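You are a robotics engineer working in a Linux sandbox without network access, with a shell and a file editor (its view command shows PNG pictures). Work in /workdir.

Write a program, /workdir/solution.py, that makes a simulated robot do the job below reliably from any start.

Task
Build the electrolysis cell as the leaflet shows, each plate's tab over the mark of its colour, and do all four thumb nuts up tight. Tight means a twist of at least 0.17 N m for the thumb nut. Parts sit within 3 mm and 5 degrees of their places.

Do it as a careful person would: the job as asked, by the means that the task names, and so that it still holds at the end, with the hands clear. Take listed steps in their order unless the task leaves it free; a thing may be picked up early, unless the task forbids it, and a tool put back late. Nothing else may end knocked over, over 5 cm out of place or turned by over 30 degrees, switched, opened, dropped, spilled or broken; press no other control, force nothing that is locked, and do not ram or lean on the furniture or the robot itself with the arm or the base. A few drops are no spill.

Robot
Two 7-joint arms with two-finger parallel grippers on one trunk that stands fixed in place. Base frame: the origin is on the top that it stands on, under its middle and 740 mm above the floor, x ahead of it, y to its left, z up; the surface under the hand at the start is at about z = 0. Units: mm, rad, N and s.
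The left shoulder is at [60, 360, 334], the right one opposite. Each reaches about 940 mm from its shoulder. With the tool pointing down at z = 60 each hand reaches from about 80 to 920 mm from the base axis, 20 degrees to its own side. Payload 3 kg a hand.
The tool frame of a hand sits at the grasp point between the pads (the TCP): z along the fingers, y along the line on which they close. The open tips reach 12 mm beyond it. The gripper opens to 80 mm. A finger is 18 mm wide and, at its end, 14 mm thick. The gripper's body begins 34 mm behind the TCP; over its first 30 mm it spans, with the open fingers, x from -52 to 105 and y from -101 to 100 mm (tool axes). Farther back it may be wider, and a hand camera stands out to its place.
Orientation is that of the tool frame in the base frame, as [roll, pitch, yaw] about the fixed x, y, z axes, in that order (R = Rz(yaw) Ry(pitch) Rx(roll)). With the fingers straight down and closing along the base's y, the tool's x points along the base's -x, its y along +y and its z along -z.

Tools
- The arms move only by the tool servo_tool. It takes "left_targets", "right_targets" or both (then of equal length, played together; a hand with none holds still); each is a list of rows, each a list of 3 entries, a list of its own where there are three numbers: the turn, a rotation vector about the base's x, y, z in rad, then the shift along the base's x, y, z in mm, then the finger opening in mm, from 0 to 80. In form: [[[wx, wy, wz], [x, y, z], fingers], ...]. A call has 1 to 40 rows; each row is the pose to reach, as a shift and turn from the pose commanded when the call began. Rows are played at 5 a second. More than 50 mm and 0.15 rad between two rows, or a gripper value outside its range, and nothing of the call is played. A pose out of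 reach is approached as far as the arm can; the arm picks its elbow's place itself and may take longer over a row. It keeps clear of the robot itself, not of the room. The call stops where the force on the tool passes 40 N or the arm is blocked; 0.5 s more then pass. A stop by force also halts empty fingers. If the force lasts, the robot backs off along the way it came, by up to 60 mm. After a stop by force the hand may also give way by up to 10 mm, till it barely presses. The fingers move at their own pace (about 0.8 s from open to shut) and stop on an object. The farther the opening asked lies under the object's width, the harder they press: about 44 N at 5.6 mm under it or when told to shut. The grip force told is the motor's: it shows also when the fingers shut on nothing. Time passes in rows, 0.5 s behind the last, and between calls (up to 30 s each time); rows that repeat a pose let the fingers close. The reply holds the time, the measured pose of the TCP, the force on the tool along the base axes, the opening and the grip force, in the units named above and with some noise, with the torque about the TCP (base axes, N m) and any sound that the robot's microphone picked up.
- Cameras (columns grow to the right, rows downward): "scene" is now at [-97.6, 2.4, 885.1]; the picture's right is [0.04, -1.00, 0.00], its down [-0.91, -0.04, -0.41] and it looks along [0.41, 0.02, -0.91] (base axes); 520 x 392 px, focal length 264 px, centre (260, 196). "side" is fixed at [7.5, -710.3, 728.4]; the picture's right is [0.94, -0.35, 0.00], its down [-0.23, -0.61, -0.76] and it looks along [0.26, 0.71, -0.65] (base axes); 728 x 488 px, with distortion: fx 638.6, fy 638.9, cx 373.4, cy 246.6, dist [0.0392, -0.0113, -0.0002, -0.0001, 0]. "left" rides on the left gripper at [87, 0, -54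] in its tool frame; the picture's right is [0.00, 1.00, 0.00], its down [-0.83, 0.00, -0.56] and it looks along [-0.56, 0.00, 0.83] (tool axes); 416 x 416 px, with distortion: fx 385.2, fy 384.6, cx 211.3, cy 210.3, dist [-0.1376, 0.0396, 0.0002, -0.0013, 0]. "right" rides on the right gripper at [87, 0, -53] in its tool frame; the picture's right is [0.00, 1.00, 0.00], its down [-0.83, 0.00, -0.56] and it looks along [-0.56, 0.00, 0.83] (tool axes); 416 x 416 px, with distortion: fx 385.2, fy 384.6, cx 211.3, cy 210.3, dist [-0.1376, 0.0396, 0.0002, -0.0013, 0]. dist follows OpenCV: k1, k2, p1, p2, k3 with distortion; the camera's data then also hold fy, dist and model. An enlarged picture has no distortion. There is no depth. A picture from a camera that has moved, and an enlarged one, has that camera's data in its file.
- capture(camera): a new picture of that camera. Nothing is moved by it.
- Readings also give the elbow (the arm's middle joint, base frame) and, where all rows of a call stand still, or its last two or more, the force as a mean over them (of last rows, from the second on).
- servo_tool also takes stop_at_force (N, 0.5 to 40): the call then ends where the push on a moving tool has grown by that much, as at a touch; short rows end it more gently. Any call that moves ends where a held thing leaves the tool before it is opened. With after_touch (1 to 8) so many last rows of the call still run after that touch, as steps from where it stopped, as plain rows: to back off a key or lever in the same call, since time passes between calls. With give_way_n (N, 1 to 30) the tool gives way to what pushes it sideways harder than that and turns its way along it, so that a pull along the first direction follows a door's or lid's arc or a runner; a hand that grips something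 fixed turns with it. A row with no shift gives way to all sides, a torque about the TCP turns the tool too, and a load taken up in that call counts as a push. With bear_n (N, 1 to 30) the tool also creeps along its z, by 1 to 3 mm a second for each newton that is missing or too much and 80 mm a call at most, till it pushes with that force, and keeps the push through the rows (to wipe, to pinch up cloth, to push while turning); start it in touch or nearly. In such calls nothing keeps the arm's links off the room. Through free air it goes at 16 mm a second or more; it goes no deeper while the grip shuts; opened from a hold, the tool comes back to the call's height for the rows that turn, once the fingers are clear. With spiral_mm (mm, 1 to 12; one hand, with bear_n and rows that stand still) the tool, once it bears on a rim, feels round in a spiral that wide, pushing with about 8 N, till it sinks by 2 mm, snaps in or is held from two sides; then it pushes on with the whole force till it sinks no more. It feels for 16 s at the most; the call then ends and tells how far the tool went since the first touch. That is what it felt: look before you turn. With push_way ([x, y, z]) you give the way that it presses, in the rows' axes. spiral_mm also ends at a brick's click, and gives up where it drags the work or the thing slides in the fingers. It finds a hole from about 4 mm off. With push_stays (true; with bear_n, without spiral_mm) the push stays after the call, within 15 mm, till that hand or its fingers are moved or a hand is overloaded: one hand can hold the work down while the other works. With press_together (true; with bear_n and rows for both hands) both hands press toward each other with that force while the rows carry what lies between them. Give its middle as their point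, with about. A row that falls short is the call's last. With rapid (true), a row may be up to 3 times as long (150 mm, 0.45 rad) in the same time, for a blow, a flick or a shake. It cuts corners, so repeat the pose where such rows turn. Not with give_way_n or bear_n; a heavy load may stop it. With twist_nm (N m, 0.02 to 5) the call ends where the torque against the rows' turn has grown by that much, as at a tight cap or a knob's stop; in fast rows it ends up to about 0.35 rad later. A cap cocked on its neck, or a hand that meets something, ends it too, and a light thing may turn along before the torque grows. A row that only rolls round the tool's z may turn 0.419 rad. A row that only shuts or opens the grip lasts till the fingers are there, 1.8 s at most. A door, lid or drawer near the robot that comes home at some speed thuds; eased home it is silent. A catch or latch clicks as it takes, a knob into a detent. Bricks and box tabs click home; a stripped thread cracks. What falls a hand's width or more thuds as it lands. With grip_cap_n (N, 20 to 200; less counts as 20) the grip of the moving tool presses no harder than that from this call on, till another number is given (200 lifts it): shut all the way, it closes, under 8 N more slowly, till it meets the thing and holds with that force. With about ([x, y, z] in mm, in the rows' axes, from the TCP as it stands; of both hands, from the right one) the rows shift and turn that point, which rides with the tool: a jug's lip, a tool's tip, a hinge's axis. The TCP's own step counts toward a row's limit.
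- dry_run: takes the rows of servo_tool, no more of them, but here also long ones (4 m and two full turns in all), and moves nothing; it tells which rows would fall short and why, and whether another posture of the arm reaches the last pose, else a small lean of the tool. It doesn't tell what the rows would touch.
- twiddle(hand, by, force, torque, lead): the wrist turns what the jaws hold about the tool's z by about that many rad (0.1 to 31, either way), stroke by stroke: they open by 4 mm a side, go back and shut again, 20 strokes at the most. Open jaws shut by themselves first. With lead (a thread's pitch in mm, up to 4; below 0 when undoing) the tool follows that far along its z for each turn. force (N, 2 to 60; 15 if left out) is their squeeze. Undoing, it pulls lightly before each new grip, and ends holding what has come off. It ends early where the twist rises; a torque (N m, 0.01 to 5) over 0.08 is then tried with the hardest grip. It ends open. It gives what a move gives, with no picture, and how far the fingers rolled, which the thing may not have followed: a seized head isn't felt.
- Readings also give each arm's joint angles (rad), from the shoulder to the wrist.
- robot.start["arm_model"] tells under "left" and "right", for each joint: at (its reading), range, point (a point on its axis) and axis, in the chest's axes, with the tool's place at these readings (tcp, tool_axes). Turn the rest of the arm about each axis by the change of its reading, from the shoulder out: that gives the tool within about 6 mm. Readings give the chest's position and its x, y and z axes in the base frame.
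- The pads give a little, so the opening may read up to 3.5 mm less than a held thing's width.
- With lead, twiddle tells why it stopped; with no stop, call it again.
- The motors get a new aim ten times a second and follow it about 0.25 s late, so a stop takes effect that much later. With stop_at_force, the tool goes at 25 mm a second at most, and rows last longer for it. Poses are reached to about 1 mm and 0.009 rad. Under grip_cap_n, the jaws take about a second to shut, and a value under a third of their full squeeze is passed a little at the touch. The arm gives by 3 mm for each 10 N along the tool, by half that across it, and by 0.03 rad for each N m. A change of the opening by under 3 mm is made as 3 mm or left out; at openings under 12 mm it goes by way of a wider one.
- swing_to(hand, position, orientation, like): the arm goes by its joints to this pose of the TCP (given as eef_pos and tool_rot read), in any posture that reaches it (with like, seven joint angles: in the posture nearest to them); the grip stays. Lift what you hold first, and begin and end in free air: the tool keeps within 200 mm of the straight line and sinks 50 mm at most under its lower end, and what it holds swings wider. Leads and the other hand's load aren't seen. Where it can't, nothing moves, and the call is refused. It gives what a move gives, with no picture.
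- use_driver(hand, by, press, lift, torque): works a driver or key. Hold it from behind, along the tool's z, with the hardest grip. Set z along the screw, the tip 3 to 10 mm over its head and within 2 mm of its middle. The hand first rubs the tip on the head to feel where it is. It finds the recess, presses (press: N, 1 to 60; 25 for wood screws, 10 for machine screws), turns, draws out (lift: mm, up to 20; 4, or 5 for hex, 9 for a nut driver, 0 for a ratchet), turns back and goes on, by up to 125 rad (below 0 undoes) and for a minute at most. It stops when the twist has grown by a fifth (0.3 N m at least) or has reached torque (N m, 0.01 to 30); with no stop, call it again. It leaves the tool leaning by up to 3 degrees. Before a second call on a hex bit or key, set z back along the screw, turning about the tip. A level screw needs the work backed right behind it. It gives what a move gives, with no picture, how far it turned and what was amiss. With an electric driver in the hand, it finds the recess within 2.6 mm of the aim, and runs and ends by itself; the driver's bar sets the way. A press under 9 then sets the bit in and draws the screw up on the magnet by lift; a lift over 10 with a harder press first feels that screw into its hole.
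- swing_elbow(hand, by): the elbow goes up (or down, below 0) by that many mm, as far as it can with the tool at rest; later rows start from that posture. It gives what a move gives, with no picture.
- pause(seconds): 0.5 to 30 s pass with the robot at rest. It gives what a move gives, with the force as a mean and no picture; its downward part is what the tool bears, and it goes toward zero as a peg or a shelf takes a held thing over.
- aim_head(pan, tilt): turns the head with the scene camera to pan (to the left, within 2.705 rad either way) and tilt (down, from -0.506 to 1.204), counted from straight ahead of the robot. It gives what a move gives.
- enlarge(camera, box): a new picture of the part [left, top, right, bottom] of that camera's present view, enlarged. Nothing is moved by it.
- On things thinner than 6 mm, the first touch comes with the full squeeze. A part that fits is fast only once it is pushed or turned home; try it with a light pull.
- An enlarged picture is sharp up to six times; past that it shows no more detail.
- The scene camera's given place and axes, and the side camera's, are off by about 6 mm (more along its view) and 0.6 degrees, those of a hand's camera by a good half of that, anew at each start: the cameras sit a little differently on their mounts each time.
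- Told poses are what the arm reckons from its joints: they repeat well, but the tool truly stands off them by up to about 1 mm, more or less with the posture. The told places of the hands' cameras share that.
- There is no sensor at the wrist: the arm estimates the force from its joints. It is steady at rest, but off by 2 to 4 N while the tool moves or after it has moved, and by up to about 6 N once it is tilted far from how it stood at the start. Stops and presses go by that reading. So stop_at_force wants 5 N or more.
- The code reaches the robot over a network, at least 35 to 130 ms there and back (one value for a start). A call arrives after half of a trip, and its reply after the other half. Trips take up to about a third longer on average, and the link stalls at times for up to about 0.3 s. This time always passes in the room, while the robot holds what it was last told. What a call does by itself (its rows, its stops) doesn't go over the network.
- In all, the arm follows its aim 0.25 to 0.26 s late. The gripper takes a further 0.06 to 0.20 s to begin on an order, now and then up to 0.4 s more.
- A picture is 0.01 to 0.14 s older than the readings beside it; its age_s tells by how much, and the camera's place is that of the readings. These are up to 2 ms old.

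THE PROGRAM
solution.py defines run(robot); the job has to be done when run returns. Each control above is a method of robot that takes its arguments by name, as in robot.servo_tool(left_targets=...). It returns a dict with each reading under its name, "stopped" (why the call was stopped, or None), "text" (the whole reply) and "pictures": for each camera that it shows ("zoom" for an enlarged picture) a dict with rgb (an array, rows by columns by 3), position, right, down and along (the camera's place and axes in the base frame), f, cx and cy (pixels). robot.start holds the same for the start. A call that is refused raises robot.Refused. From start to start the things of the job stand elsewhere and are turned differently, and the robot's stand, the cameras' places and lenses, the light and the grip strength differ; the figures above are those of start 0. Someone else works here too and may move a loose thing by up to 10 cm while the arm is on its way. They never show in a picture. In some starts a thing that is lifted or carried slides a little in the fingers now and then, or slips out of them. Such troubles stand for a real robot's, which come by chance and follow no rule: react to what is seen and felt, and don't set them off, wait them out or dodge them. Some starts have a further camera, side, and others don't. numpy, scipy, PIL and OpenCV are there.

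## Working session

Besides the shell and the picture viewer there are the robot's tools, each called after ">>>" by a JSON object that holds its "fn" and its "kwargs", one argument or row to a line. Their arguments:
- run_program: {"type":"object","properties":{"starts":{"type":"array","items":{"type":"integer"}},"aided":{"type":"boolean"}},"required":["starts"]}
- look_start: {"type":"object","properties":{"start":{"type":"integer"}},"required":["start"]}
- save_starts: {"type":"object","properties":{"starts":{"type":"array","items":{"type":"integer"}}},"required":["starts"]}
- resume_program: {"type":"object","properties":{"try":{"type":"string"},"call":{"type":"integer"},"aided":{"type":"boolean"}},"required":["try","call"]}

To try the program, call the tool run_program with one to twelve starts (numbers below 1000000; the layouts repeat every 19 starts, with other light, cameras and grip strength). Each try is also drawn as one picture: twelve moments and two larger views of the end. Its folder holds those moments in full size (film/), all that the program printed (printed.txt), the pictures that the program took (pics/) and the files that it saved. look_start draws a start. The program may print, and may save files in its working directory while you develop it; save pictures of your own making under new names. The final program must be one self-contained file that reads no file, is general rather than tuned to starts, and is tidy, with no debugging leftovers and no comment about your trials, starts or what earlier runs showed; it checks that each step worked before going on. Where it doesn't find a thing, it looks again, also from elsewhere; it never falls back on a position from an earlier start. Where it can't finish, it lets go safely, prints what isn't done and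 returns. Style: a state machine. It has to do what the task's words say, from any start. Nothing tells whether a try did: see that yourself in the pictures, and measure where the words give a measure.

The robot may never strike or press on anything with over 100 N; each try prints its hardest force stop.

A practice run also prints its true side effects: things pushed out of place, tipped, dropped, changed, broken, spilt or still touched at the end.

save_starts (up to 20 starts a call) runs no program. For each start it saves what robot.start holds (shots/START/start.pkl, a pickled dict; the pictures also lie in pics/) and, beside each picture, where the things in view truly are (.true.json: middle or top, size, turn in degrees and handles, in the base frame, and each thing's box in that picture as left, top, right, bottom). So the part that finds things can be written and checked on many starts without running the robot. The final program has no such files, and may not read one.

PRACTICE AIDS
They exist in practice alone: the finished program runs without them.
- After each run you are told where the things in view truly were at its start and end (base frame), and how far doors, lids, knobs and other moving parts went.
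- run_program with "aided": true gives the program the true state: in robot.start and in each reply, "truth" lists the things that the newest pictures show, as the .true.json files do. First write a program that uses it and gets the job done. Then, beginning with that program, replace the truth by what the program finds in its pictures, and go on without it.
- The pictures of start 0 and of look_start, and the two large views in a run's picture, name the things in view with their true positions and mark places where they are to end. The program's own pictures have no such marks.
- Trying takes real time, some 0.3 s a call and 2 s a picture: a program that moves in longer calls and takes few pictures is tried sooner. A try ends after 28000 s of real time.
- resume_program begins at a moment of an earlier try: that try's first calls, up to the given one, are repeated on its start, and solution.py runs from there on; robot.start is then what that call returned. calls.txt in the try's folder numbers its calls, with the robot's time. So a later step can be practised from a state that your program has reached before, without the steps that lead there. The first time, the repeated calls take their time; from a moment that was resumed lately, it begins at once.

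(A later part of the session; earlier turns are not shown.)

```bash
cd /workdir; cat dev/m3_shapes.py
```

```text
# ---------------------------------------------------------------- what the things look like

PLAIN, RED, YELLOW, BLUE, DARK, TINT = range(6)


@dataclass
class Box:
    pose: np.ndarray
    half: np.ndarray

    def at(self, T):
        return Box(T @ self.pose, self.half)

    def grown(self, margin):
        return Box(self.pose, self.half + margin)

    def corners(self):
        return carry(self.pose, np.array(list(itertools.product((-1, 1), repeat=3))) * self.half)

    def wires(self):
        """Points along the twelve edges."""
        lines = []
        for axis, a, b in itertools.product(range(3), (-1, 1), (-1, 1)):
            steps = np.linspace(-1, 1, 2 + int(self.half[axis] / 1.5))
            lines.append(np.roll(np.c_[steps, a + 0 * steps, b + 0 * steps], axis, 1))
        return carry(self.pose, np.concatenate(lines) * self.half)


def box(x, y, z):
    """The box over these three ranges."""
    ranges = np.array([x, y, z], float)
    return Box(pose(ranges.mean(1)), abs(ranges[:, 1] - ranges[:, 0]) / 2)


def crossings(starts, ways, solid):
    """Where lines enter and leave a box, in units of their ways."""
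    starts = (starts - solid.pose[:3, 3]) @ solid.pose[:3, :3]
    ways = ways @ solid.pose[:3, :3] + 1e-9
    a, b = (-solid.half - starts) / ways, (solid.half - starts) / ways
    return np.minimum(a, b).max(-1), np.maximum(a, b).min(-1)


def hidden(eye, points, boxes):
    """Which points lie behind one of the boxes."""
    behind = np.zeros(len(points), bool)
    for solid in boxes:
        enter, leave = crossings(eye, points - eye, solid)
        behind |= (enter < leave) & (enter < 1) & (leave > 0)
    return behind


@dataclass
class Hold:
    """A portion of a part that the fingers can close on along its y."""
    solid: Box
    bite: float                 # how far the fingertips reach past its top
    offsets: tuple = (0,)       # the places along its x
    cost: float = 0.0


ALONG_THE_SIDES = (0, -8, 8, -17, 17, -27, 27)


class Shape:
    """A thing's edges, colours, bulk and holds in its own frame."""

    def __init__(self, name, turns=2, squeeze=30, fixture=False):
        self.name, self.turns, self.squeeze, self.fixture = name, turns, squeeze, fixture
        self.holds = []
        self.boxes, self.covers = [], []    # its bulk, and what of it hides its own edges
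        self.rims = np.zeros((0, 7))    # x, y, lowest z, highest z, outward x, outward y, colour
        self.posts = np.zeros((0, 8))   # a point on a cylinder's axis, the axis, radius, colour
        self.spots = np.zeros((0, 4))   # a point and its colour; a negative one is absent there

    def rim(self, xy, outward, z, colour):
        count = len(xy)
        rows = np.c_[xy, np.tile(z, (count, 1)), np.broadcast_to(outward, (count, 2)), np.full(count, colour)]
        self.rims = np.r_[self.rims, rows]

    def spot(self, xs, ys, z, colour):
        self.spots = np.r_[self.spots, [(x, y, z, colour) for x in xs for y in ys]]

    def slab(self, x, y, z, colour=PLAIN, spacing=4.5, solid=True):
        corners = np.array([(x[0], y[0]), (x[1], y[0]), (x[1], y[1]), (x[0], y[1])], float)
        for a, b in zip(corners, np.roll(corners, -1, 0)):
            length = np.linalg.norm(b - a)
            along = (b - a) / length
            steps = np.linspace(2, length - 2, max(1, round(length / spacing)))
            self.rim(a + steps[:, None] * along, (along[1], -along[0]), z, colour)
        if solid:
            self.boxes.append(box(x, y, z))

    def circle(self, x, y, radius, z, colour=PLAIN, count=12, hole=True):
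        angles = np.arange(count) * math.tau / count
        ring = np.c_[np.cos(angles), np.sin(angles)]
        self.rim((x, y) + radius * ring, -ring if hole else ring, z, colour)

    def ring_of_spots(self, radius, z, colour, count=8):
        for angle in np.arange(count) * math.tau / count:
            self.spot([radius * math.cos(angle)], [radius * math.sin(angle)], z, colour)

    def post(self, a, b, radius, count, colour=PLAIN):
        axis = np.subtract(b, a) / math.dist(a, b)
        self.posts = np.r_[self.posts, [(*p, *axis, radius, colour) for p in np.linspace(a, b, count)]]

    def with_parts(self, things, outlined):
        """This shape with things that lie level on it; only those of the outlined shapes add their edges."""
        whole = copy.deepcopy(self)
        for part, seat in ((thing.shape, thing.pose) for thing in things):
            whole.covers += [solid.grown(-0.5) for solid in part.bulk(seat)]
            if part in outlined:
                R, shift, rims, posts = seat[:3, :3], seat[:3, 3], part.rims, part.posts
                whole.rims = np.r_[whole.rims, np.c_[rims[:, :2] @ R[:2, :2].T + shift[:2], rims[:, 2:4] + shift[2],
                                                     rims[:, 4:6] @ R[:2, :2].T, rims[:, 6]]]
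                whole.posts = np.r_[whole.posts, np.c_[carry(seat, posts[:, :3]), posts[:, 3:6] @ R.T, posts[:, 6:]]]
        return whole

    def without_colours(self):
        plain = copy.copy(self)
        plain.spots = np.zeros((0, 4))
        return plain

    def squashed(self, shares):
        """This shape as it looks when it is shorter by these shares along its x and y."""
        small = copy.deepcopy(self)
        for points in (small.rims, small.spots):
            points[:, :2] *= 1 - shares
        return small

    @property
    def half(self):
        """The half sizes of its main body."""
        return abs(self.boxes[0].corners()).max(0)

    def bulk(self, T):
        return [solid.at(T) for solid in self.boxes]

    def edges(self, eye):
        """The edges that show from the eye: points, tangents, outward ways, colours and weights."""
        rims, posts = self.rims, self.posts
        near, far = (rims[:, 3], rims[:, 2]) if eye[2] > 0 else (rims[:, 2], rims[:, 3])
        sight = eye - np.c_[rims[:, :2], near]
        facing = (sight[:, :2] * rims[:, 4:6]).sum(1)
        crease = facing * abs(near - far) > 0.007 * (sight ** 2).sum(1)
        outward = np.c_[rims[:, 4:6], 0 * near]
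        tangent = np.cross((0, 0, 1), outward)
        side = np.cross(posts[:, 3:6], eye - posts[:, :3])
        side /= np.linalg.norm(side, axis=1, keepdims=True)
        groups = [(np.c_[rims[:, :2], np.where(facing > 0, far, near)], tangent, outward, rims[:, 6], 1 + 0 * near),
                  (np.c_[rims[:, :2], near][crease], tangent[crease], outward[crease],
                   np.full(crease.sum(), PLAIN), np.full(crease.sum(), 0.4))]
        groups += [(posts[:, :3] + s * posts[:, 6:7] * side, posts[:, 3:6], s * side, posts[:, 7], np.ones(len(posts)))
                   for s in (-1, 1)]
        columns = [np.concatenate(column) for column in zip(*groups)]
        shown = ~hidden(eye, columns[0], self.covers)
        return [column[shown] for column in columns]


PIN_X, ROD_X, ROD_Y = 37.0, 26.0, 40.0
PLATE_TOP, STACK_FOOT, PIN_TOP, ROD_TOP, NUT_SEAT = 12.0, 30.0, 60.0, 80.0, 79.5
RODS = [(ROD_X, ROD_Y), (-ROD_X, -ROD_Y), (ROD_X, -ROD_Y), (-ROD_X, ROD_Y)]
SLOTS = [(-95, -65), (0, -75), (95, -75), (-95, 75), (0, 75)]


def sheet_shape(name, thickness, colour=PLAIN, tab=None):
    shape, z = Shape(name, 1 if tab else 2, squeeze=20), (-thickness / 2, thickness / 2)
    shape.slab((-46, 46), (-28, 28), z, colour)
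    shape.holds.append(Hold(shape.boxes[0], 10, ALONG_THE_SIDES))
    for x in (-PIN_X, PIN_X):
        shape.circle(x, 0, 3.6, (z[1], z[1]), count=8)
    if colour != PLAIN:
        shape.spot((-40, -27, 27, 40), (-22, -10, 10, 22), z[1], colour)
        shape.spot((-13, 0, 13), (-23.5, 23.5), z[1], colour)
    if tab:
        shape.slab((46, 70), (-8, 8), z, tab, spacing=3)
        shape.spot((50, 54, 58, 62, 66), (-4, 0, 4), z[1], tab)
        shape.spot((38, 50, 58, 66, 77), (-15, 15), z[1], -tab)
        shape.spot((-20, 0, 20, 40, 77), (0,), z[1], -tab)
        shape.ring_of_spots(12, z[1], -YELLOW)
    return shape


def gasket_shape():
    shape = sheet_shape("gasket", 3, RED)
    shape.circle(0, 0, 19, (-1.5, 1.5), RED, count=28)
    shape.ring_of_spots(12, 1.5, -RED)
    shape.spot((-54, 54), (-20, 0, 20), 1.5, -RED)
    shape.spot((-30, 0, 30), (-35, 35), 1.5, -RED)
    wall = box((-9, 9), (17, 46), (-1.5, 1.5))      # between its window and its end
    shape.holds += [Hold(wall.at(flat(0, 0, 0, s * math.pi / 2)), 6.5, cost=1.5) for s in (-1, 1)]
    return shape


def membrane_shape():
    shape = sheet_shape("membrane frame", 4)
    shape.circle(0, 0, 19, (1.2, 1.2), YELLOW, count=28, hole=False)
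    for radius, colour in ((7, YELLOW), (15, YELLOW), (24, -YELLOW)):
        shape.ring_of_spots(radius, 2, colour)
    return shape


def block_shape():
    shape = Shape("top block")
    shape.slab((-46, 46), (-28, 28), (-9, 9))
    shape.holds.append(Hold(shape.boxes[0], 16, ALONG_THE_SIDES))
    for s in (-1, 1):
        shape.circle(s * PIN_X, 0, 3.6, (9, 9), count=8)
        shape.post((s * 52, s * 17, 0), (s * 59, s * 17, 0), 3.0, 4)
        shape.boxes.append(box((s * 46, s * 61), (s * 13, s * 21), (-4, 4)))
    shape.spot((-40, -20, 0, 20, 40), (-21, 0, 21), 9, TINT)
    shape.spot((-40, -20, 0, 20, 40), (-37, 37), 0, -TINT)
    shape.spot((-55, 55), (-17, 0, 17), 0, -TINT)
    return shape


def bar_shape():
    shape = Shape("clamp bar")
    shape.slab((-50, 50), (-8, 8), (-4, 4), BLUE, spacing=3.5)
    faces = box((-50, 50), (-4, 4), (-8, 8)).at(pose(turn=(math.pi / 2, 0, 0)))
    shape.holds += [Hold(shape.boxes[0], 7, ALONG_THE_SIDES), Hold(faces, 5, cost=1.0)]
    for x in (-ROD_Y, ROD_Y):
        shape.circle(x, 0, 3.6, (4, 4), count=8)
    shape.spot((-46, -32, -20, -7, 7, 20, 32, 46), (-4.5, 4.5), 4, BLUE)
    shape.spot((-42, -21, 0, 21, 42), (-17, 17), 0, -BLUE)
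    shape.spot((-59, 59), (-3, 3), 0, -BLUE)
    return shape


def nut_shape():
    """A knurled wheel on a collar."""
    shape = Shape("thumb nut", turns=0)
    shape.circle(0, 0, 11.9, (-2.5, 7.5), YELLOW, count=32, hole=False)
    shape.circle(0, 0, 6.5, (-7.5, -7.5), YELLOW, count=12, hole=False)
    shape.circle(0, 0, 3.2, (7.5, 7.5), count=12)
    shape.post((0, 0, -1), (0, 0, 6), 12.1, 3, YELLOW)
    shape.post((0, 0, -6), (0, 0, -4), 6.5, 2, YELLOW)
    shape.ring_of_spots(7.5, 5, YELLOW)
    shape.ring_of_spots(19, 2, -YELLOW)
    for yaw in np.arange(4) * math.pi / 4:
        shape.boxes += [box((-r, r), (-0.41 * r, 0.41 * r), z).at(flat(0, 0, 0, yaw))
                        for r, z in ((11, (-2.5, 7.5)), (6, (-7.5, -2.5)))]
    shape.covers = [solid.grown(-0.4) for solid in shape.boxes[::2]]
    across = box((-5, 5), (-12, 12), (-2.5, 7.5))
    shape.holds = [Hold(across.at(flat(0, 0, 0, n * math.pi / 12)), 12.5) for n in range(12)]
    return shape


def cell_shape():
    shape = Shape("cell base", turns=1, fixture=True)
    shape.slab((-79.3, 79.3), (-59.3, 59.3), (0, PLATE_TOP), spacing=12)
    for x, colour in (((53.15, 76.85), BLUE), ((-76.85, -53.15), RED)):
        shape.slab(x, (-12.85, 36.85), (12.2, 12.2), colour, spacing=2.5, solid=False)
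        shape.spot(np.linspace(*x, 5)[1:-1], (-8, 0, 8, 16), 12.2, colour)
        shape.spot(np.linspace(*x, 5)[1:-1], (-21, 45), 12.2, -colour)
    shape.covers = [box((-46, 46), (-28, 28), (PLATE_TOP, STACK_FOOT))]
    shape.boxes += shape.covers
    for s in (-1, 1):
        shape.boxes.append(box((s * 46, s * 61), (s * 13, s * 21), (17, 25)))
        shape.boxes.append(box((s * PIN_X - 2.5, s * PIN_X + 2.5), (-2.5, 2.5), (STACK_FOOT, PIN_TOP)))
    for x, y in RODS:
        shape.post((x, y, 20), (x, y, 68), 2.9, 8)
        shape.post((x, y, 73.5), (x, y, 78.5), 2.9, 4)
        shape.circle(x, y, 2.4, (ROD_TOP, ROD_TOP), count=10, hole=False)
        shape.boxes.append(box((x - 2.7, x + 2.7), (y - 2.7, y + 2.7), (PLATE_TOP, ROD_TOP)))
    return shape


def tray_shape(name, half_x, half_y):
    shape = Shape(name, turns=1, fixture=True)
    shape.slab((-half_x, half_x), (-half_y, half_y), (0, 4), spacing=8)
    for inset, colour in ((8, TINT), (-10, -TINT)):
        x, y = half_x - inset, half_y - inset
        shape.spot(np.linspace(-x, x, 7), (-y, y), 4, colour)
        shape.spot((-x, x), np.linspace(-y, y, 7), 4, colour)
    return shape


def sheet_tray_shape():
    shape = tray_shape("sheet tray", 135, 135)
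    for (x, y), side in itertools.product(SLOTS, (-27.5, 27.5)):
        shape.slab((x - 20, x + 20), (y + side - 3, y + side + 3), (4, 18), spacing=8)
    return shape


def bar_tray_shape():
    shape = tray_shape("bar tray", 80, 110)
    for x in (-52, -8):
        shape.slab((x - 3, x + 3), (-60, 60), (4, 14), spacing=8)
    shape.boxes += [box((53.5, 58.5), (y - 2.5, y + 2.5), (4, 16)) for y in (-75, -25, 25, 75)]
    return shape


def leaflet_shape():
    """The leaning board: its frame lies on the middle of its foot, with x toward the wall."""
    shape = Shape("leaflet", turns=1, fixture=True)
    side, slope = LEAFLET_WIDTH / 2, math.atan2(LEAFLET_HEIGHT, LEAFLET_LEAN)
    shape.post((0, 5 - side, 2), (0, side - 5, 2), 0, 30)
    for y in (-side, side):
        shape.post((4, y, 7), (LEAFLET_LEAN - 4, y, LEAFLET_HEIGHT - 3), 0, 20)
    board = box((0, math.hypot(LEAFLET_LEAN, LEAFLET_HEIGHT)), (-side, side), (-2, 2))
    shape.boxes = [board.at(pose(turn=(0, -slope, 0)))]
    return shape


GASKET, MEMBRANE, BLOCK, BAR, NUT = gasket_shape(), membrane_shape(), block_shape(), bar_shape(), nut_shape()
ANODE, CATHODE = sheet_shape("anode plate", 3, DARK, RED), sheet_shape("cathode plate", 3, tab=BLUE)
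CELL, SHEET_TRAY, BAR_TRAY, LEAFLET = cell_shape(), sheet_tray_shape(), bar_tray_shape(), leaflet_shape()
```

```bash
cd /workdir; cat dev/m4_sight.py
```

```text
# ---------------------------------------------------------------- seeing

WAYS = 8
UNKNOWN = 0.4
FREE = (50, 50, 20, 0.6, 0.6, 0.6)
STANDING = (50, 50, 4, 0.004, 0.004, 0.6)
LEVEL = (50, 50, 0.1, 0.001, 0.001, 0.6)
SQUASH = 0.06       # how much narrower a gasket may be between the fingers


def ramp(value, low, high):
    return np.clip((value - low) / (high - low), 0, 1)


def colours(rgb):
    """How well each pixel fits each colour, in the order PLAIN, RED, YELLOW, BLUE, DARK, TINT."""
    light = np.log(np.maximum(rgb, 0) + 10)
    a, b = light[..., 0] - light[..., 1], light[..., 1] - light[..., 2]
    return np.stack([0 * a, ramp(a - 0.4 * np.maximum(b, 0), 0.2, 0.5), ramp(b - abs(a), 0.06, 0.26),
                     ramp(-a - b, 0.4, 0.8), ramp(-light.max(-1), -4.4, -3.95), ramp(-a - b, -0.01, 0.11)], -1)


class Camera:
    """What is learnt about a camera: how it sits on its mount, and how it shows the table's grey."""

    def __init__(self):
        self.mount, self.grey = np.eye(4), None


def told_pose(picture):
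    T = pose(picture["position"])
    T[:3, :3] = Rotation.from_matrix(np.array([picture[axis] for axis in ("right", "down", "along")]).T).as_matrix()
    return T


class View:
    """Pictures from one place, joined into one without distortion or colour cast."""

    def __init__(self, camera, pictures, blocks=(), focal=None, told=None):
        first = pictures[0]
        self.camera, self.blocks, self.focal = camera, list(blocks), focal or first["f"]
        self.told = told_pose(first) if told is None else told
        spans = [(np.array([(0, 0), p["rgb"].shape[1::-1]]) - (p["cx"], p["cy"])) * self.focal / p["f"]
                 for p in pictures]
        margin = 10 if "dist" in first else 0
        self.centre = margin - np.min(spans, (0, 1)) - 0.5
        size = tuple(int(n) for n in np.max(spans, (0, 1)) + self.centre + margin + 1)
        wanted = np.array([[self.focal, 0, self.centre[0]], [0, self.focal, self.centre[1]], [0, 0, 1]])
        total, weights = 0, 0
        for p in pictures:
            lens = np.array([[p["f"], 0, p["cx"] - 0.5], [0, p.get("fy", p["f"]), p["cy"] - 0.5], [0, 0, 1]])
            u, v = cv2.initUndistortRectifyMap(lens, np.array(p.get("dist", np.zeros(5)), float), None, wanted,
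                                               size, cv2.CV_32FC1)
            rows, columns = p["rgb"].shape[:2]
            weight = np.clip(np.minimum.reduce([u, v, columns - 1 - u, rows - 1 - v]), 0, 40)[..., None]
            total += weight * cv2.remap(p["rgb"].astype(np.float32), u, v, cv2.INTER_CUBIC, None, cv2.BORDER_REPLICATE)
            weights += weight
        self.known = np.pad(weights[1:-1, 1:-1, 0] > 1.5, 1)
        rgb = cv2.GaussianBlur(total / np.maximum(weights, 1e-3), (0, 0), 0.6)
        if camera.grey is None:
            pixels = rgb[::3, ::3][self.known[::3, ::3]]
            camera.grey = np.median(pixels[pixels.sum(1) > np.percentile(pixels.sum(1), 40)], 0)
        self.rgb = rgb * np.float32(160 / camera.grey)
        self.grain = 0.8 + float(np.median(np.linalg.norm(self.rgb[2::3, ::3] - self.rgb[:-2:3, ::3], axis=2)))
        self.layers = {}

    @property
    def pose(self):
        return self.told @ self.camera.mount

    @property
    def eye(self):
        return self.pose[:3, 3]

    def without(self, blocks):
        """The same view, blind where these boxes are."""
        view = copy.copy(self)
        view.blocks, view.layers = self.blocks + list(blocks), {}
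        return view

    def project(self, points):
        T = self.pose
        seen = (points - T[:3, 3]) @ T[:3, :3]
        return seen[..., :2] / np.maximum(seen[..., 2:], 1.0) * self.focal + self.centre

    def shows(self, points, blocks=()):
        column, row = np.round(self.project(points)).astype(int).T
        rows, columns = self.known.shape
        inside = self.known[np.clip(row, 0, rows - 1), np.clip(column, 0, columns - 1)]
        return inside & ~hidden(self.eye, points, self.blocks + list(blocks))

    def maps(self, shrink):
        """The picture, shrunk, as layers: edges by their way, then colours, then their absence."""
        if shrink not in self.layers:
            rows, columns = np.array(self.known.shape) // shrink
            small, known = (cv2.resize(np.float32(image[:rows * shrink, :columns * shrink]), (columns, rows),
                                       interpolation=cv2.INTER_AREA) for image in (self.rgb, self.known))
            light = np.log(np.maximum(small, 0) + 25)
            dx, dy = cv2.Sobel(light, -1, 1, 0, scale=0.125), cv2.Sobel(light, -1, 0, 1, scale=0.125)
            straight, slanted = (cv2.GaussianBlur(t.sum(2), (0, 0), 0.7) for t in (dx * dx - dy * dy, 2 * dx * dy))
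            layers = []
            for angle in np.arange(WAYS) * math.tau / WAYS:
                edge = np.sqrt(np.maximum(0, straight * math.cos(angle) + slanted * math.sin(angle) -
                                          0.5 * np.hypot(straight, slanted)))
                layers.append(edge / (edge + 0.015))
            tints = list(np.moveaxis(colours(small), -1, 0))
            layers = np.array(layers + tints + [1 - tint for tint in tints], np.float32)
            pixels = (np.stack(np.meshgrid(range(columns), range(rows)), -1) + 0.5) * shrink - 0.5
            far = carry(self.pose, 2000 * np.dstack([(pixels - self.centre) / self.focal, np.ones((rows, columns))]))
            blind = (known < 1) | hidden(self.eye, far.reshape(-1, 3), self.blocks).reshape(rows, columns)
            blind[[0, -1]] = blind[:, [0, -1]] = True
            layers[:, cv2.dilate(np.uint8(blind), None) > 0] = UNKNOWN
            self.layers[shrink] = layers
        return self.layers[shrink]


def grid(centre, reach, step):
    """Points on a level grid around the centre."""
    reach = np.broadcast_to(reach, 2)
    x, y = np.meshgrid(*(np.arange(-(r // step), r // step + 1) * step for r in reach))
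    return np.c_[x.ravel(), y.ravel(), np.zeros(x.size)] + centre


def scan(shape, view, turned, places, cell=2.5):
    """How well the shape, turned like this, fits the view at each of the places."""
    middle = places.mean(0)
    shrink = max(1, round(cell * view.focal / np.linalg.norm(middle - view.eye)))
    layers = view.maps(shrink)
    R, camera = turned[:3, :3], view.pose
    points, tangents, _, _, weights = shape.edges((view.eye - middle) @ R)
    picked = np.flatnonzero(weights == 1)
    picked = picked[::max(1, len(picked) // 40)]
    points, tangents = points[picked] @ R.T, tangents[picked] @ R.T
    along = view.project(middle + points + tangents) - view.project(middle + points)
    layer = np.round(np.arctan2(along[:, 0], -along[:, 1]) * WAYS / math.pi).astype(int) % WAYS
    colour = shape.spots[:, 3].astype(int)
    layer = np.r_[layer, WAYS + np.where(colour > 0, colour, TINT + 1 - colour)]
    shares = np.r_[np.full(len(points), 1 / len(points)), np.full(len(colour), 1 / max(1, len(colour)))]
    offsets = np.float32(np.r_[points, shape.spots[:, :3] @ R.T] @ camera[:3, :3])
    origins = np.float32((places - camera[:3, 3]) @ camera[:3, :3])
    scale = np.float32(view.focal / shrink) / np.maximum(origins[:, None, 2] + offsets[:, 2], 1)
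    column, row = (np.clip((origins[:, None, k] + offsets[:, k]) * scale + float(view.centre[k] + 0.5) / shrink,
                           0, layers.shape[2 - k] - 1).astype(np.int32) for k in (0, 1))
    return layers[layer, row, column] @ np.float32(shares / shares.sum())


def match(shape, T, view, reach, blocks=()):
    """Finds the shape's edges within reach pixels: points, their normals, offsets, weights, qualities."""
    points, tangents, outward, colour, weights = shape.edges(carry(inverse(T), view.eye))
    shown = view.shows(carry(T, points), blocks)
    if not shown.any():
        return np.zeros((0, 3)), np.zeros((0, 2)), np.zeros(0), np.zeros(0), np.zeros(0)
    points, tangents, outward, colour, weights = (a[shown] for a in (points, tangents, outward, colour, weights))
    at = view.project(carry(T, points))
    along = view.project(carry(T, points + tangents)) - at
    length = np.linalg.norm(along, axis=1, keepdims=True) + 1e-9
    normal = along[:, ::-1] * (1, -1) / length
    normal *= np.where(((view.project(carry(T, points + outward)) - at) * normal).sum(1) < 0, -1, 1)[:, None]
    steps = np.arange(-2 * math.ceil(reach) - 5, 2 * math.ceil(reach) + 6) / 2
    profile = 0
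    for k in (-1, -0.5, 0, 0.5, 1):
        line = at + k * along * np.clip(1.0, 1.2 / length, 3 / length)
        samples = np.float32(line[:, None] + steps[:, None] * normal[:, None])
        profile += cv2.remap(view.rgb, samples[..., 0], samples[..., 1], cv2.INTER_LINEAR) / 5
    step = np.linalg.norm(profile[:, 2:] - profile[:, :-2], axis=2)
    before, here, after = step[:, 3:-5], step[:, 4:-4], step[:, 5:-3]
    tint = np.take_along_axis(colours(profile), colour.astype(int)[:, None, None], 2)[..., 0]
    gate = np.where(colour[:, None] == PLAIN, 1, 0.3 + 0.7 * ramp(tint[:, :-10] - tint[:, 10:], 0, 0.5))
    quality = ((here >= before) & (here > after)) * gate * here ** 2 / (here ** 2 + view.grain ** 2)
    steps = steps[5:-5]
    best = (quality * here ** 0.3 * np.exp(-0.7 * (steps / reach) ** 2)).argmax(1)
    before, here, after, quality = (a[np.arange(len(best)), best] for a in (before, here, after, quality))
    offset = steps[best] + np.clip(0.25 * (before - after) / np.minimum(before - 2 * here + after, -1e-6), -0.5, 0.5)
    return points, normal, offset, weights, quality


def twist_between(A, B):
    step = inverse(A) @ B
    return np.r_[step[:3, 3], turn_of(step)]


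def fit(shape, start, views, slack=FREE, reach=6.0, blocks=(), calibrate=False):
    """The pose near start that lays the shape's edges on those in the views, and how well it does.

    slack: how far it may stray from start, along and about its own axes. With calibrate, the
    camera's place on its mount is fitted too.
    """
    T, camera = start.copy(), views[0].camera
    stiffness = 1 / np.r_[slack, (4, 4, 4, 0.015, 0.015, 0.015)] ** 2
    count = 12 if calibrate else 6
    for share in (1, 0.8, 0.55, 0.35, 0.2, 0.1, 0, 0):
        rows, misses, trusts, spreads = [], [], [], []
        for view in views:
            pixels = max(1.5, share * reach * view.focal / np.linalg.norm(view.eye - T[:3, 3]))
            points, normal, offset, weights, quality = match(shape, T, view, pixels, blocks)
            relative = inverse(view.pose) @ T
            seen = carry(relative, points)
            pull = np.c_[normal, -(normal * seen[:, :2]).sum(1) / seen[:, 2]] * view.focal / seen[:, 2:]
            own = pull @ relative[:3, :3]
            rows.append(np.c_[own, np.cross(points, own), -pull, -np.cross(seen, pull)][:, :count])
            misses.append(offset)
            trusts.append(weights * quality)
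            spreads.append(np.full(len(offset), 0.35 * pixels))
        rows, misses, trusts, spreads = (np.concatenate(a) for a in (rows, misses, trusts, spreads))
        strayed = np.r_[twist_between(start, T), twist_between(np.eye(4), camera.mount)]
        change = np.zeros(count)
        for _ in range(4):
            weighted = rows.T * trusts / (spreads ** 2 + (misses - rows @ change) ** 2) / 3
            change = np.linalg.solve(weighted @ rows + np.diag(stiffness[:count]),
                                     weighted @ misses - (stiffness * strayed)[:count])
        T = T @ pose(change[:3], change[3:6])
        if calibrate:
            camera.mount = camera.mount @ pose(change[6:9], change[9:])
    return T, agreement(shape, T, views, blocks)


def agreement(shape, T, views, blocks=()):
    """From 0 to 1: how well the views bear out the shape's edges and colours at this pose."""
    edges, spots = np.array([0.0, 12.0]), np.array([1.0, 3.0])
    for view in views:
        _, _, offset, weights, quality = match(shape, T, view, 2.0, blocks)
        edges += (weights * quality / (1 + offset ** 4)).sum(), weights.sum()
        points = carry(T, shape.spots[:, :3])
        shown = view.shows(points, blocks)
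        column, row = np.round(view.project(points[shown])).astype(int).T
        colour = shape.spots[shown, 3].astype(int)
        tint = colours(view.rgb[row, column])[np.arange(len(colour)), abs(colour)]
        spots += np.where(colour > 0, tint, 1 - tint).sum(), len(colour)
    return edges[0] / edges[1] * (ramp(spots[0] / spots[1], 0.2, 0.8) if len(shape.spots) else 1)


class NutCloseUp:
    """A view's surroundings of a place, as cues to how a nut lies there: brass, a dark bore, a smooth face."""
    SIZE, SCALE, PLAY = 104, 2.0, 14     # pixels, pixels to a mm, pixels
    RING = np.array([(math.cos(a), math.sin(a), 0) for a in np.arange(24) * math.tau / 24])

    def __init__(self, view, place):
        self.view, self.place = view, place
        self.depth = (place - view.eye) @ view.pose[:3, 2]
        self.zoom = self.SCALE * self.depth / view.focal
        self.corner = view.project(place) - self.SIZE / 2 / self.zoom
        pixels = np.float32(np.stack(np.meshgrid(range(self.SIZE), range(self.SIZE)), -1) / self.zoom + self.corner)
        rgb = cv2.remap(view.rgb, pixels, None, cv2.INTER_LINEAR)
        shown = view.shows(self.places_at(pixels.reshape(-1, 2))).reshape(self.SIZE, self.SIZE)
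        light = np.log(np.maximum(rgb, 0) + 6)
        warmth = light[..., :2].mean(2) - light[..., 2] - 0.5 * abs(light[..., 0] - light[..., 1] - 0.2)
        brass, light = np.maximum(ramp(warmth, 0.25, 0.55), colours(rgb)[..., YELLOW]), light[..., 1]
        around = cv2.medianBlur(np.uint8(40 * light), 25) / 40
        bore = cv2.morphologyEx(ramp(around - light, 0.1, 0.6), cv2.MORPH_OPEN, np.ones((4, 4)))
        slope = np.hypot(cv2.Sobel(light, -1, 1, 0, scale=0.125), cv2.Sobel(light, -1, 0, 1, scale=0.125))
        cues = (np.maximum(brass, 0.5 * bore) - 0.5, 2 * (bore - 0.3), 0.5 * (0.3 - ramp(slope, 0.015, 0.06)))
        self.cues = np.float32(np.dstack(cues) * shown[..., None])

    def places_at(self, pixels):
        view = self.view
        return carry(view.pose, self.depth * np.c_[(pixels - view.centre) / view.focal, np.ones(len(pixels))])

    def drawing(self, T):
        """Where the cues should show for a nut at T."""
        def fill(layer, shade, *rings):
            points = np.concatenate([radius * self.RING + (0, 0, z) for radius, z in rings])
            outline = cv2.convexHull(np.int32((self.view.project(carry(T, points)) - self.corner) * self.zoom * 16))
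            cv2.fillConvexPoly(layer, outline, shade, cv2.LINE_AA, 4)

        body, bore, face = layers = np.zeros((3, self.SIZE, self.SIZE), np.uint8)
        fill(body, 255, (11.2, -2.5), (11.2, 7.2))
        fill(body, 255, (6.1, -2.5), (6.1, -7.2))
        height = carry(inverse(T), self.view.eye)[2]
        if height > 7.5:
            fill(face, 255, (9.5, 7.5))
            fill(face, 0, (4.7, 7.5))
        if abs(height) > 7.5:
            fill(bore, 255, (2.8, math.copysign(7.5, height)))
        return np.float32(np.dstack(layers)) / 255

    def likeness(self, T):
        return float((self.drawing(T) * self.cues).sum())

    def shifted(self, turned):
        """The nut, turned like this and moved across the view to where it fits best, and its likeness."""
        inner = slice(self.PLAY, -self.PLAY)
        scores = cv2.matchTemplate(self.cues, self.drawing(moved(turned, self.place))[inner, inner], cv2.TM_CCORR)
        _, best, _, at = cv2.minMaxLoc(scores)
        pixel = self.corner + (np.array([at]) - self.PLAY + self.SIZE / 2) / self.zoom
        return moved(turned, self.places_at(pixel)[0]), best


def nut_pose(view, guess, turns, doubt):
    """The pose and score of the nut near the guess, turned as guessed or about like one of the turns."""
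    close_up, slack = NutCloseUp(view, guess[:3, 3]), (doubt, doubt, doubt, 0.03, 0.03, 0.01)
    likeliest = sorted(map(close_up.shifted, turns), key=lambda found: -found[1])[:4]
    starts = [guess] + [moved(T, (T[:3, 3] - view.eye) * k * doubt / close_up.depth)
                        for T, _ in likeliest for k in (-1, 0, 1)]
    T, _ = max((fit(NUT, start, [view], slack, 2.0) for start in starts),
               key=lambda found: close_up.likeness(found[0]) + 600 * found[1])
    return fit(NUT, T, [view], slack, 1.0)


def attitudes(shape):
    """The ways in which a thing may lie: flat first, then leaning."""
    if shape is NUT:
        leans = itertools.product(np.arange(24) * math.tau / 24, (0.35, 0.84, math.pi / 2))
        return [pose(), DOWN] + [flat(0, 0, 0, yaw) @ pose(turn=(lean, 0, 0)) for yaw, lean in leans]
    if shape is BAR:
        turns = [(0, 0.2, 0), (0, -0.2, 0), (0.6, 0, 0), (-0.6, 0, 0), (math.pi / 2, 0, 0)]
    elif shape.fixture:
        turns = []
    else:
        turns = [(0.42, 0, 0), (-0.42, 0, 0), (0, 0.3, 0), (0, -0.3, 0)]
    return [pose()] + [pose(turn=turn) for turn in turns]


def yaws_of(shape, around, spread, step):
    if not shape.turns:
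        return np.array([around])
    count = int(min(spread, math.pi / shape.turns) / step)
    return around + np.arange(-count, count + 1) * step


def locate(shape, views, guess, reach, spread, heights=None):
    """The best pose within reach of the guess, turned from it by no more than spread, and its score."""
    places = np.concatenate([grid((*guess[:2, 3], z), reach, 3.0 if reach < 40 else 4.0)
                             for z in heights or [guess[2, 3]]])
    if shape is NUT:
        scores = sum(scan(shape, view, pose(), places) for view in views)
        return nut_pose(views[0], pose(places[scores.argmax()]), attitudes(shape), 9)
    slack = STANDING if shape.fixture else FREE
    fits = []
    for lean in attitudes(shape):
        yaws = yaws_of(shape, yaw_of(guess), spread, 0.03 if shape.fixture else 0.1)
        turns = [flat(0, 0, 0, yaw) @ lean for yaw in yaws]
        scores = np.array([sum(scan(shape, view, turned, places) for view in views) for turned in turns])
        turn, place = np.unravel_index(scores.argmax(), scores.shape)
        fits.append(fit(shape, moved(turns[turn], places[place]), views, slack))
    T, _ = max(fits, key=lambda found: found[1] - 0.02 * (1 - found[0][2, 2]) - 0.03 * tilt_of(found[0]))
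    return fit(shape, T, views, slack, reach=2.0)


def search(shape, view, places, count, spread=math.pi):
    """Poses and scores of the likeliest things of this shape among the places, the best first."""
    yaws = yaws_of(shape, 0.0, spread, 0.2 if spread > 1 else 0.04)
    strips = np.array_split(places, 1 + len(places) // 2500)
    scores = np.array([np.concatenate([scan(shape, view, flat(0, 0, 0, yaw), strip, 3.5) for strip in strips])
                       for yaw in yaws])
    best, found = scores.max(0), []
    for _ in range(count):
        place = best.argmax()
        guess = flat(*places[place], yaws[scores[:, place].argmax()])
        found.append(locate(shape, [view], guess, 12, min(0.3, spread / 4)))
        best[np.linalg.norm(places - places[place], axis=1) < 22] = 0
    found.sort(key=lambda entry: -entry[1])
    return [entry for n, entry in enumerate(found) if all(apart(entry[0], T)[0] > 12 for T, _ in found[:n])]


def best_fit(shape, starts, views, slack, reach, blocks=()):
    """The best of the fits from several starting poses."""
    T, _ = max((fit(shape, start, views, slack, reach, blocks) for start in starts), key=lambda found: found[1])
    return fit(shape, T, views, slack, 1.0, blocks)


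def part_in_fingers(shape, view, tool, held):
    """The pose and score of a part that was at held in the tool's frame, and may have slid or swung since."""
    closing = abs(held[1, :3])
    looks = [shape] + [shape.squashed(SQUASH * closing[:2] ** 2)] * (shape is GASKET)
    slack = (*(3 - 2 * closing), *(0.04 + 0.06 * closing))
    starts = [tool @ pose((x, 0, z)) @ held for x in (-6, -3, 0, 3, 6) for z in (-3, 0, 3)]
    found = max((best_fit(look, starts, [view], slack, 2.5) for look in looks),
                key=lambda entry: entry[1] - 0.05 * min(4, apart(entry[0], tool @ held)[0]))
    if found[1] < 0.42:
        starts = [tool @ pose((0, 0, 4), (0, n / 10, 0)) @ pose((0, 0, -4)) @ held for n in range(-9, 10)]
        swung = best_fit(shape, starts, [view], slack, 2.5)
        found = swung if swung[1] > found[1] + 0.12 else found
    if found[1] < 0.3:
        found = max(found, locate(shape, [view], tool @ held, 24, 0.2), key=lambda entry: entry[1])
    return found


def nut_in_fingers(view, tool, held):
    """The same for a nut, which may have turned about the line on which the fingers close."""
    upright = moved(tool, -tool[:3, 3]) @ DOWN
    return nut_pose(view, tool @ held, [upright @ pose(turn=(0, n * math.tau / 60, 0)) for n in range(60)], 2)
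```

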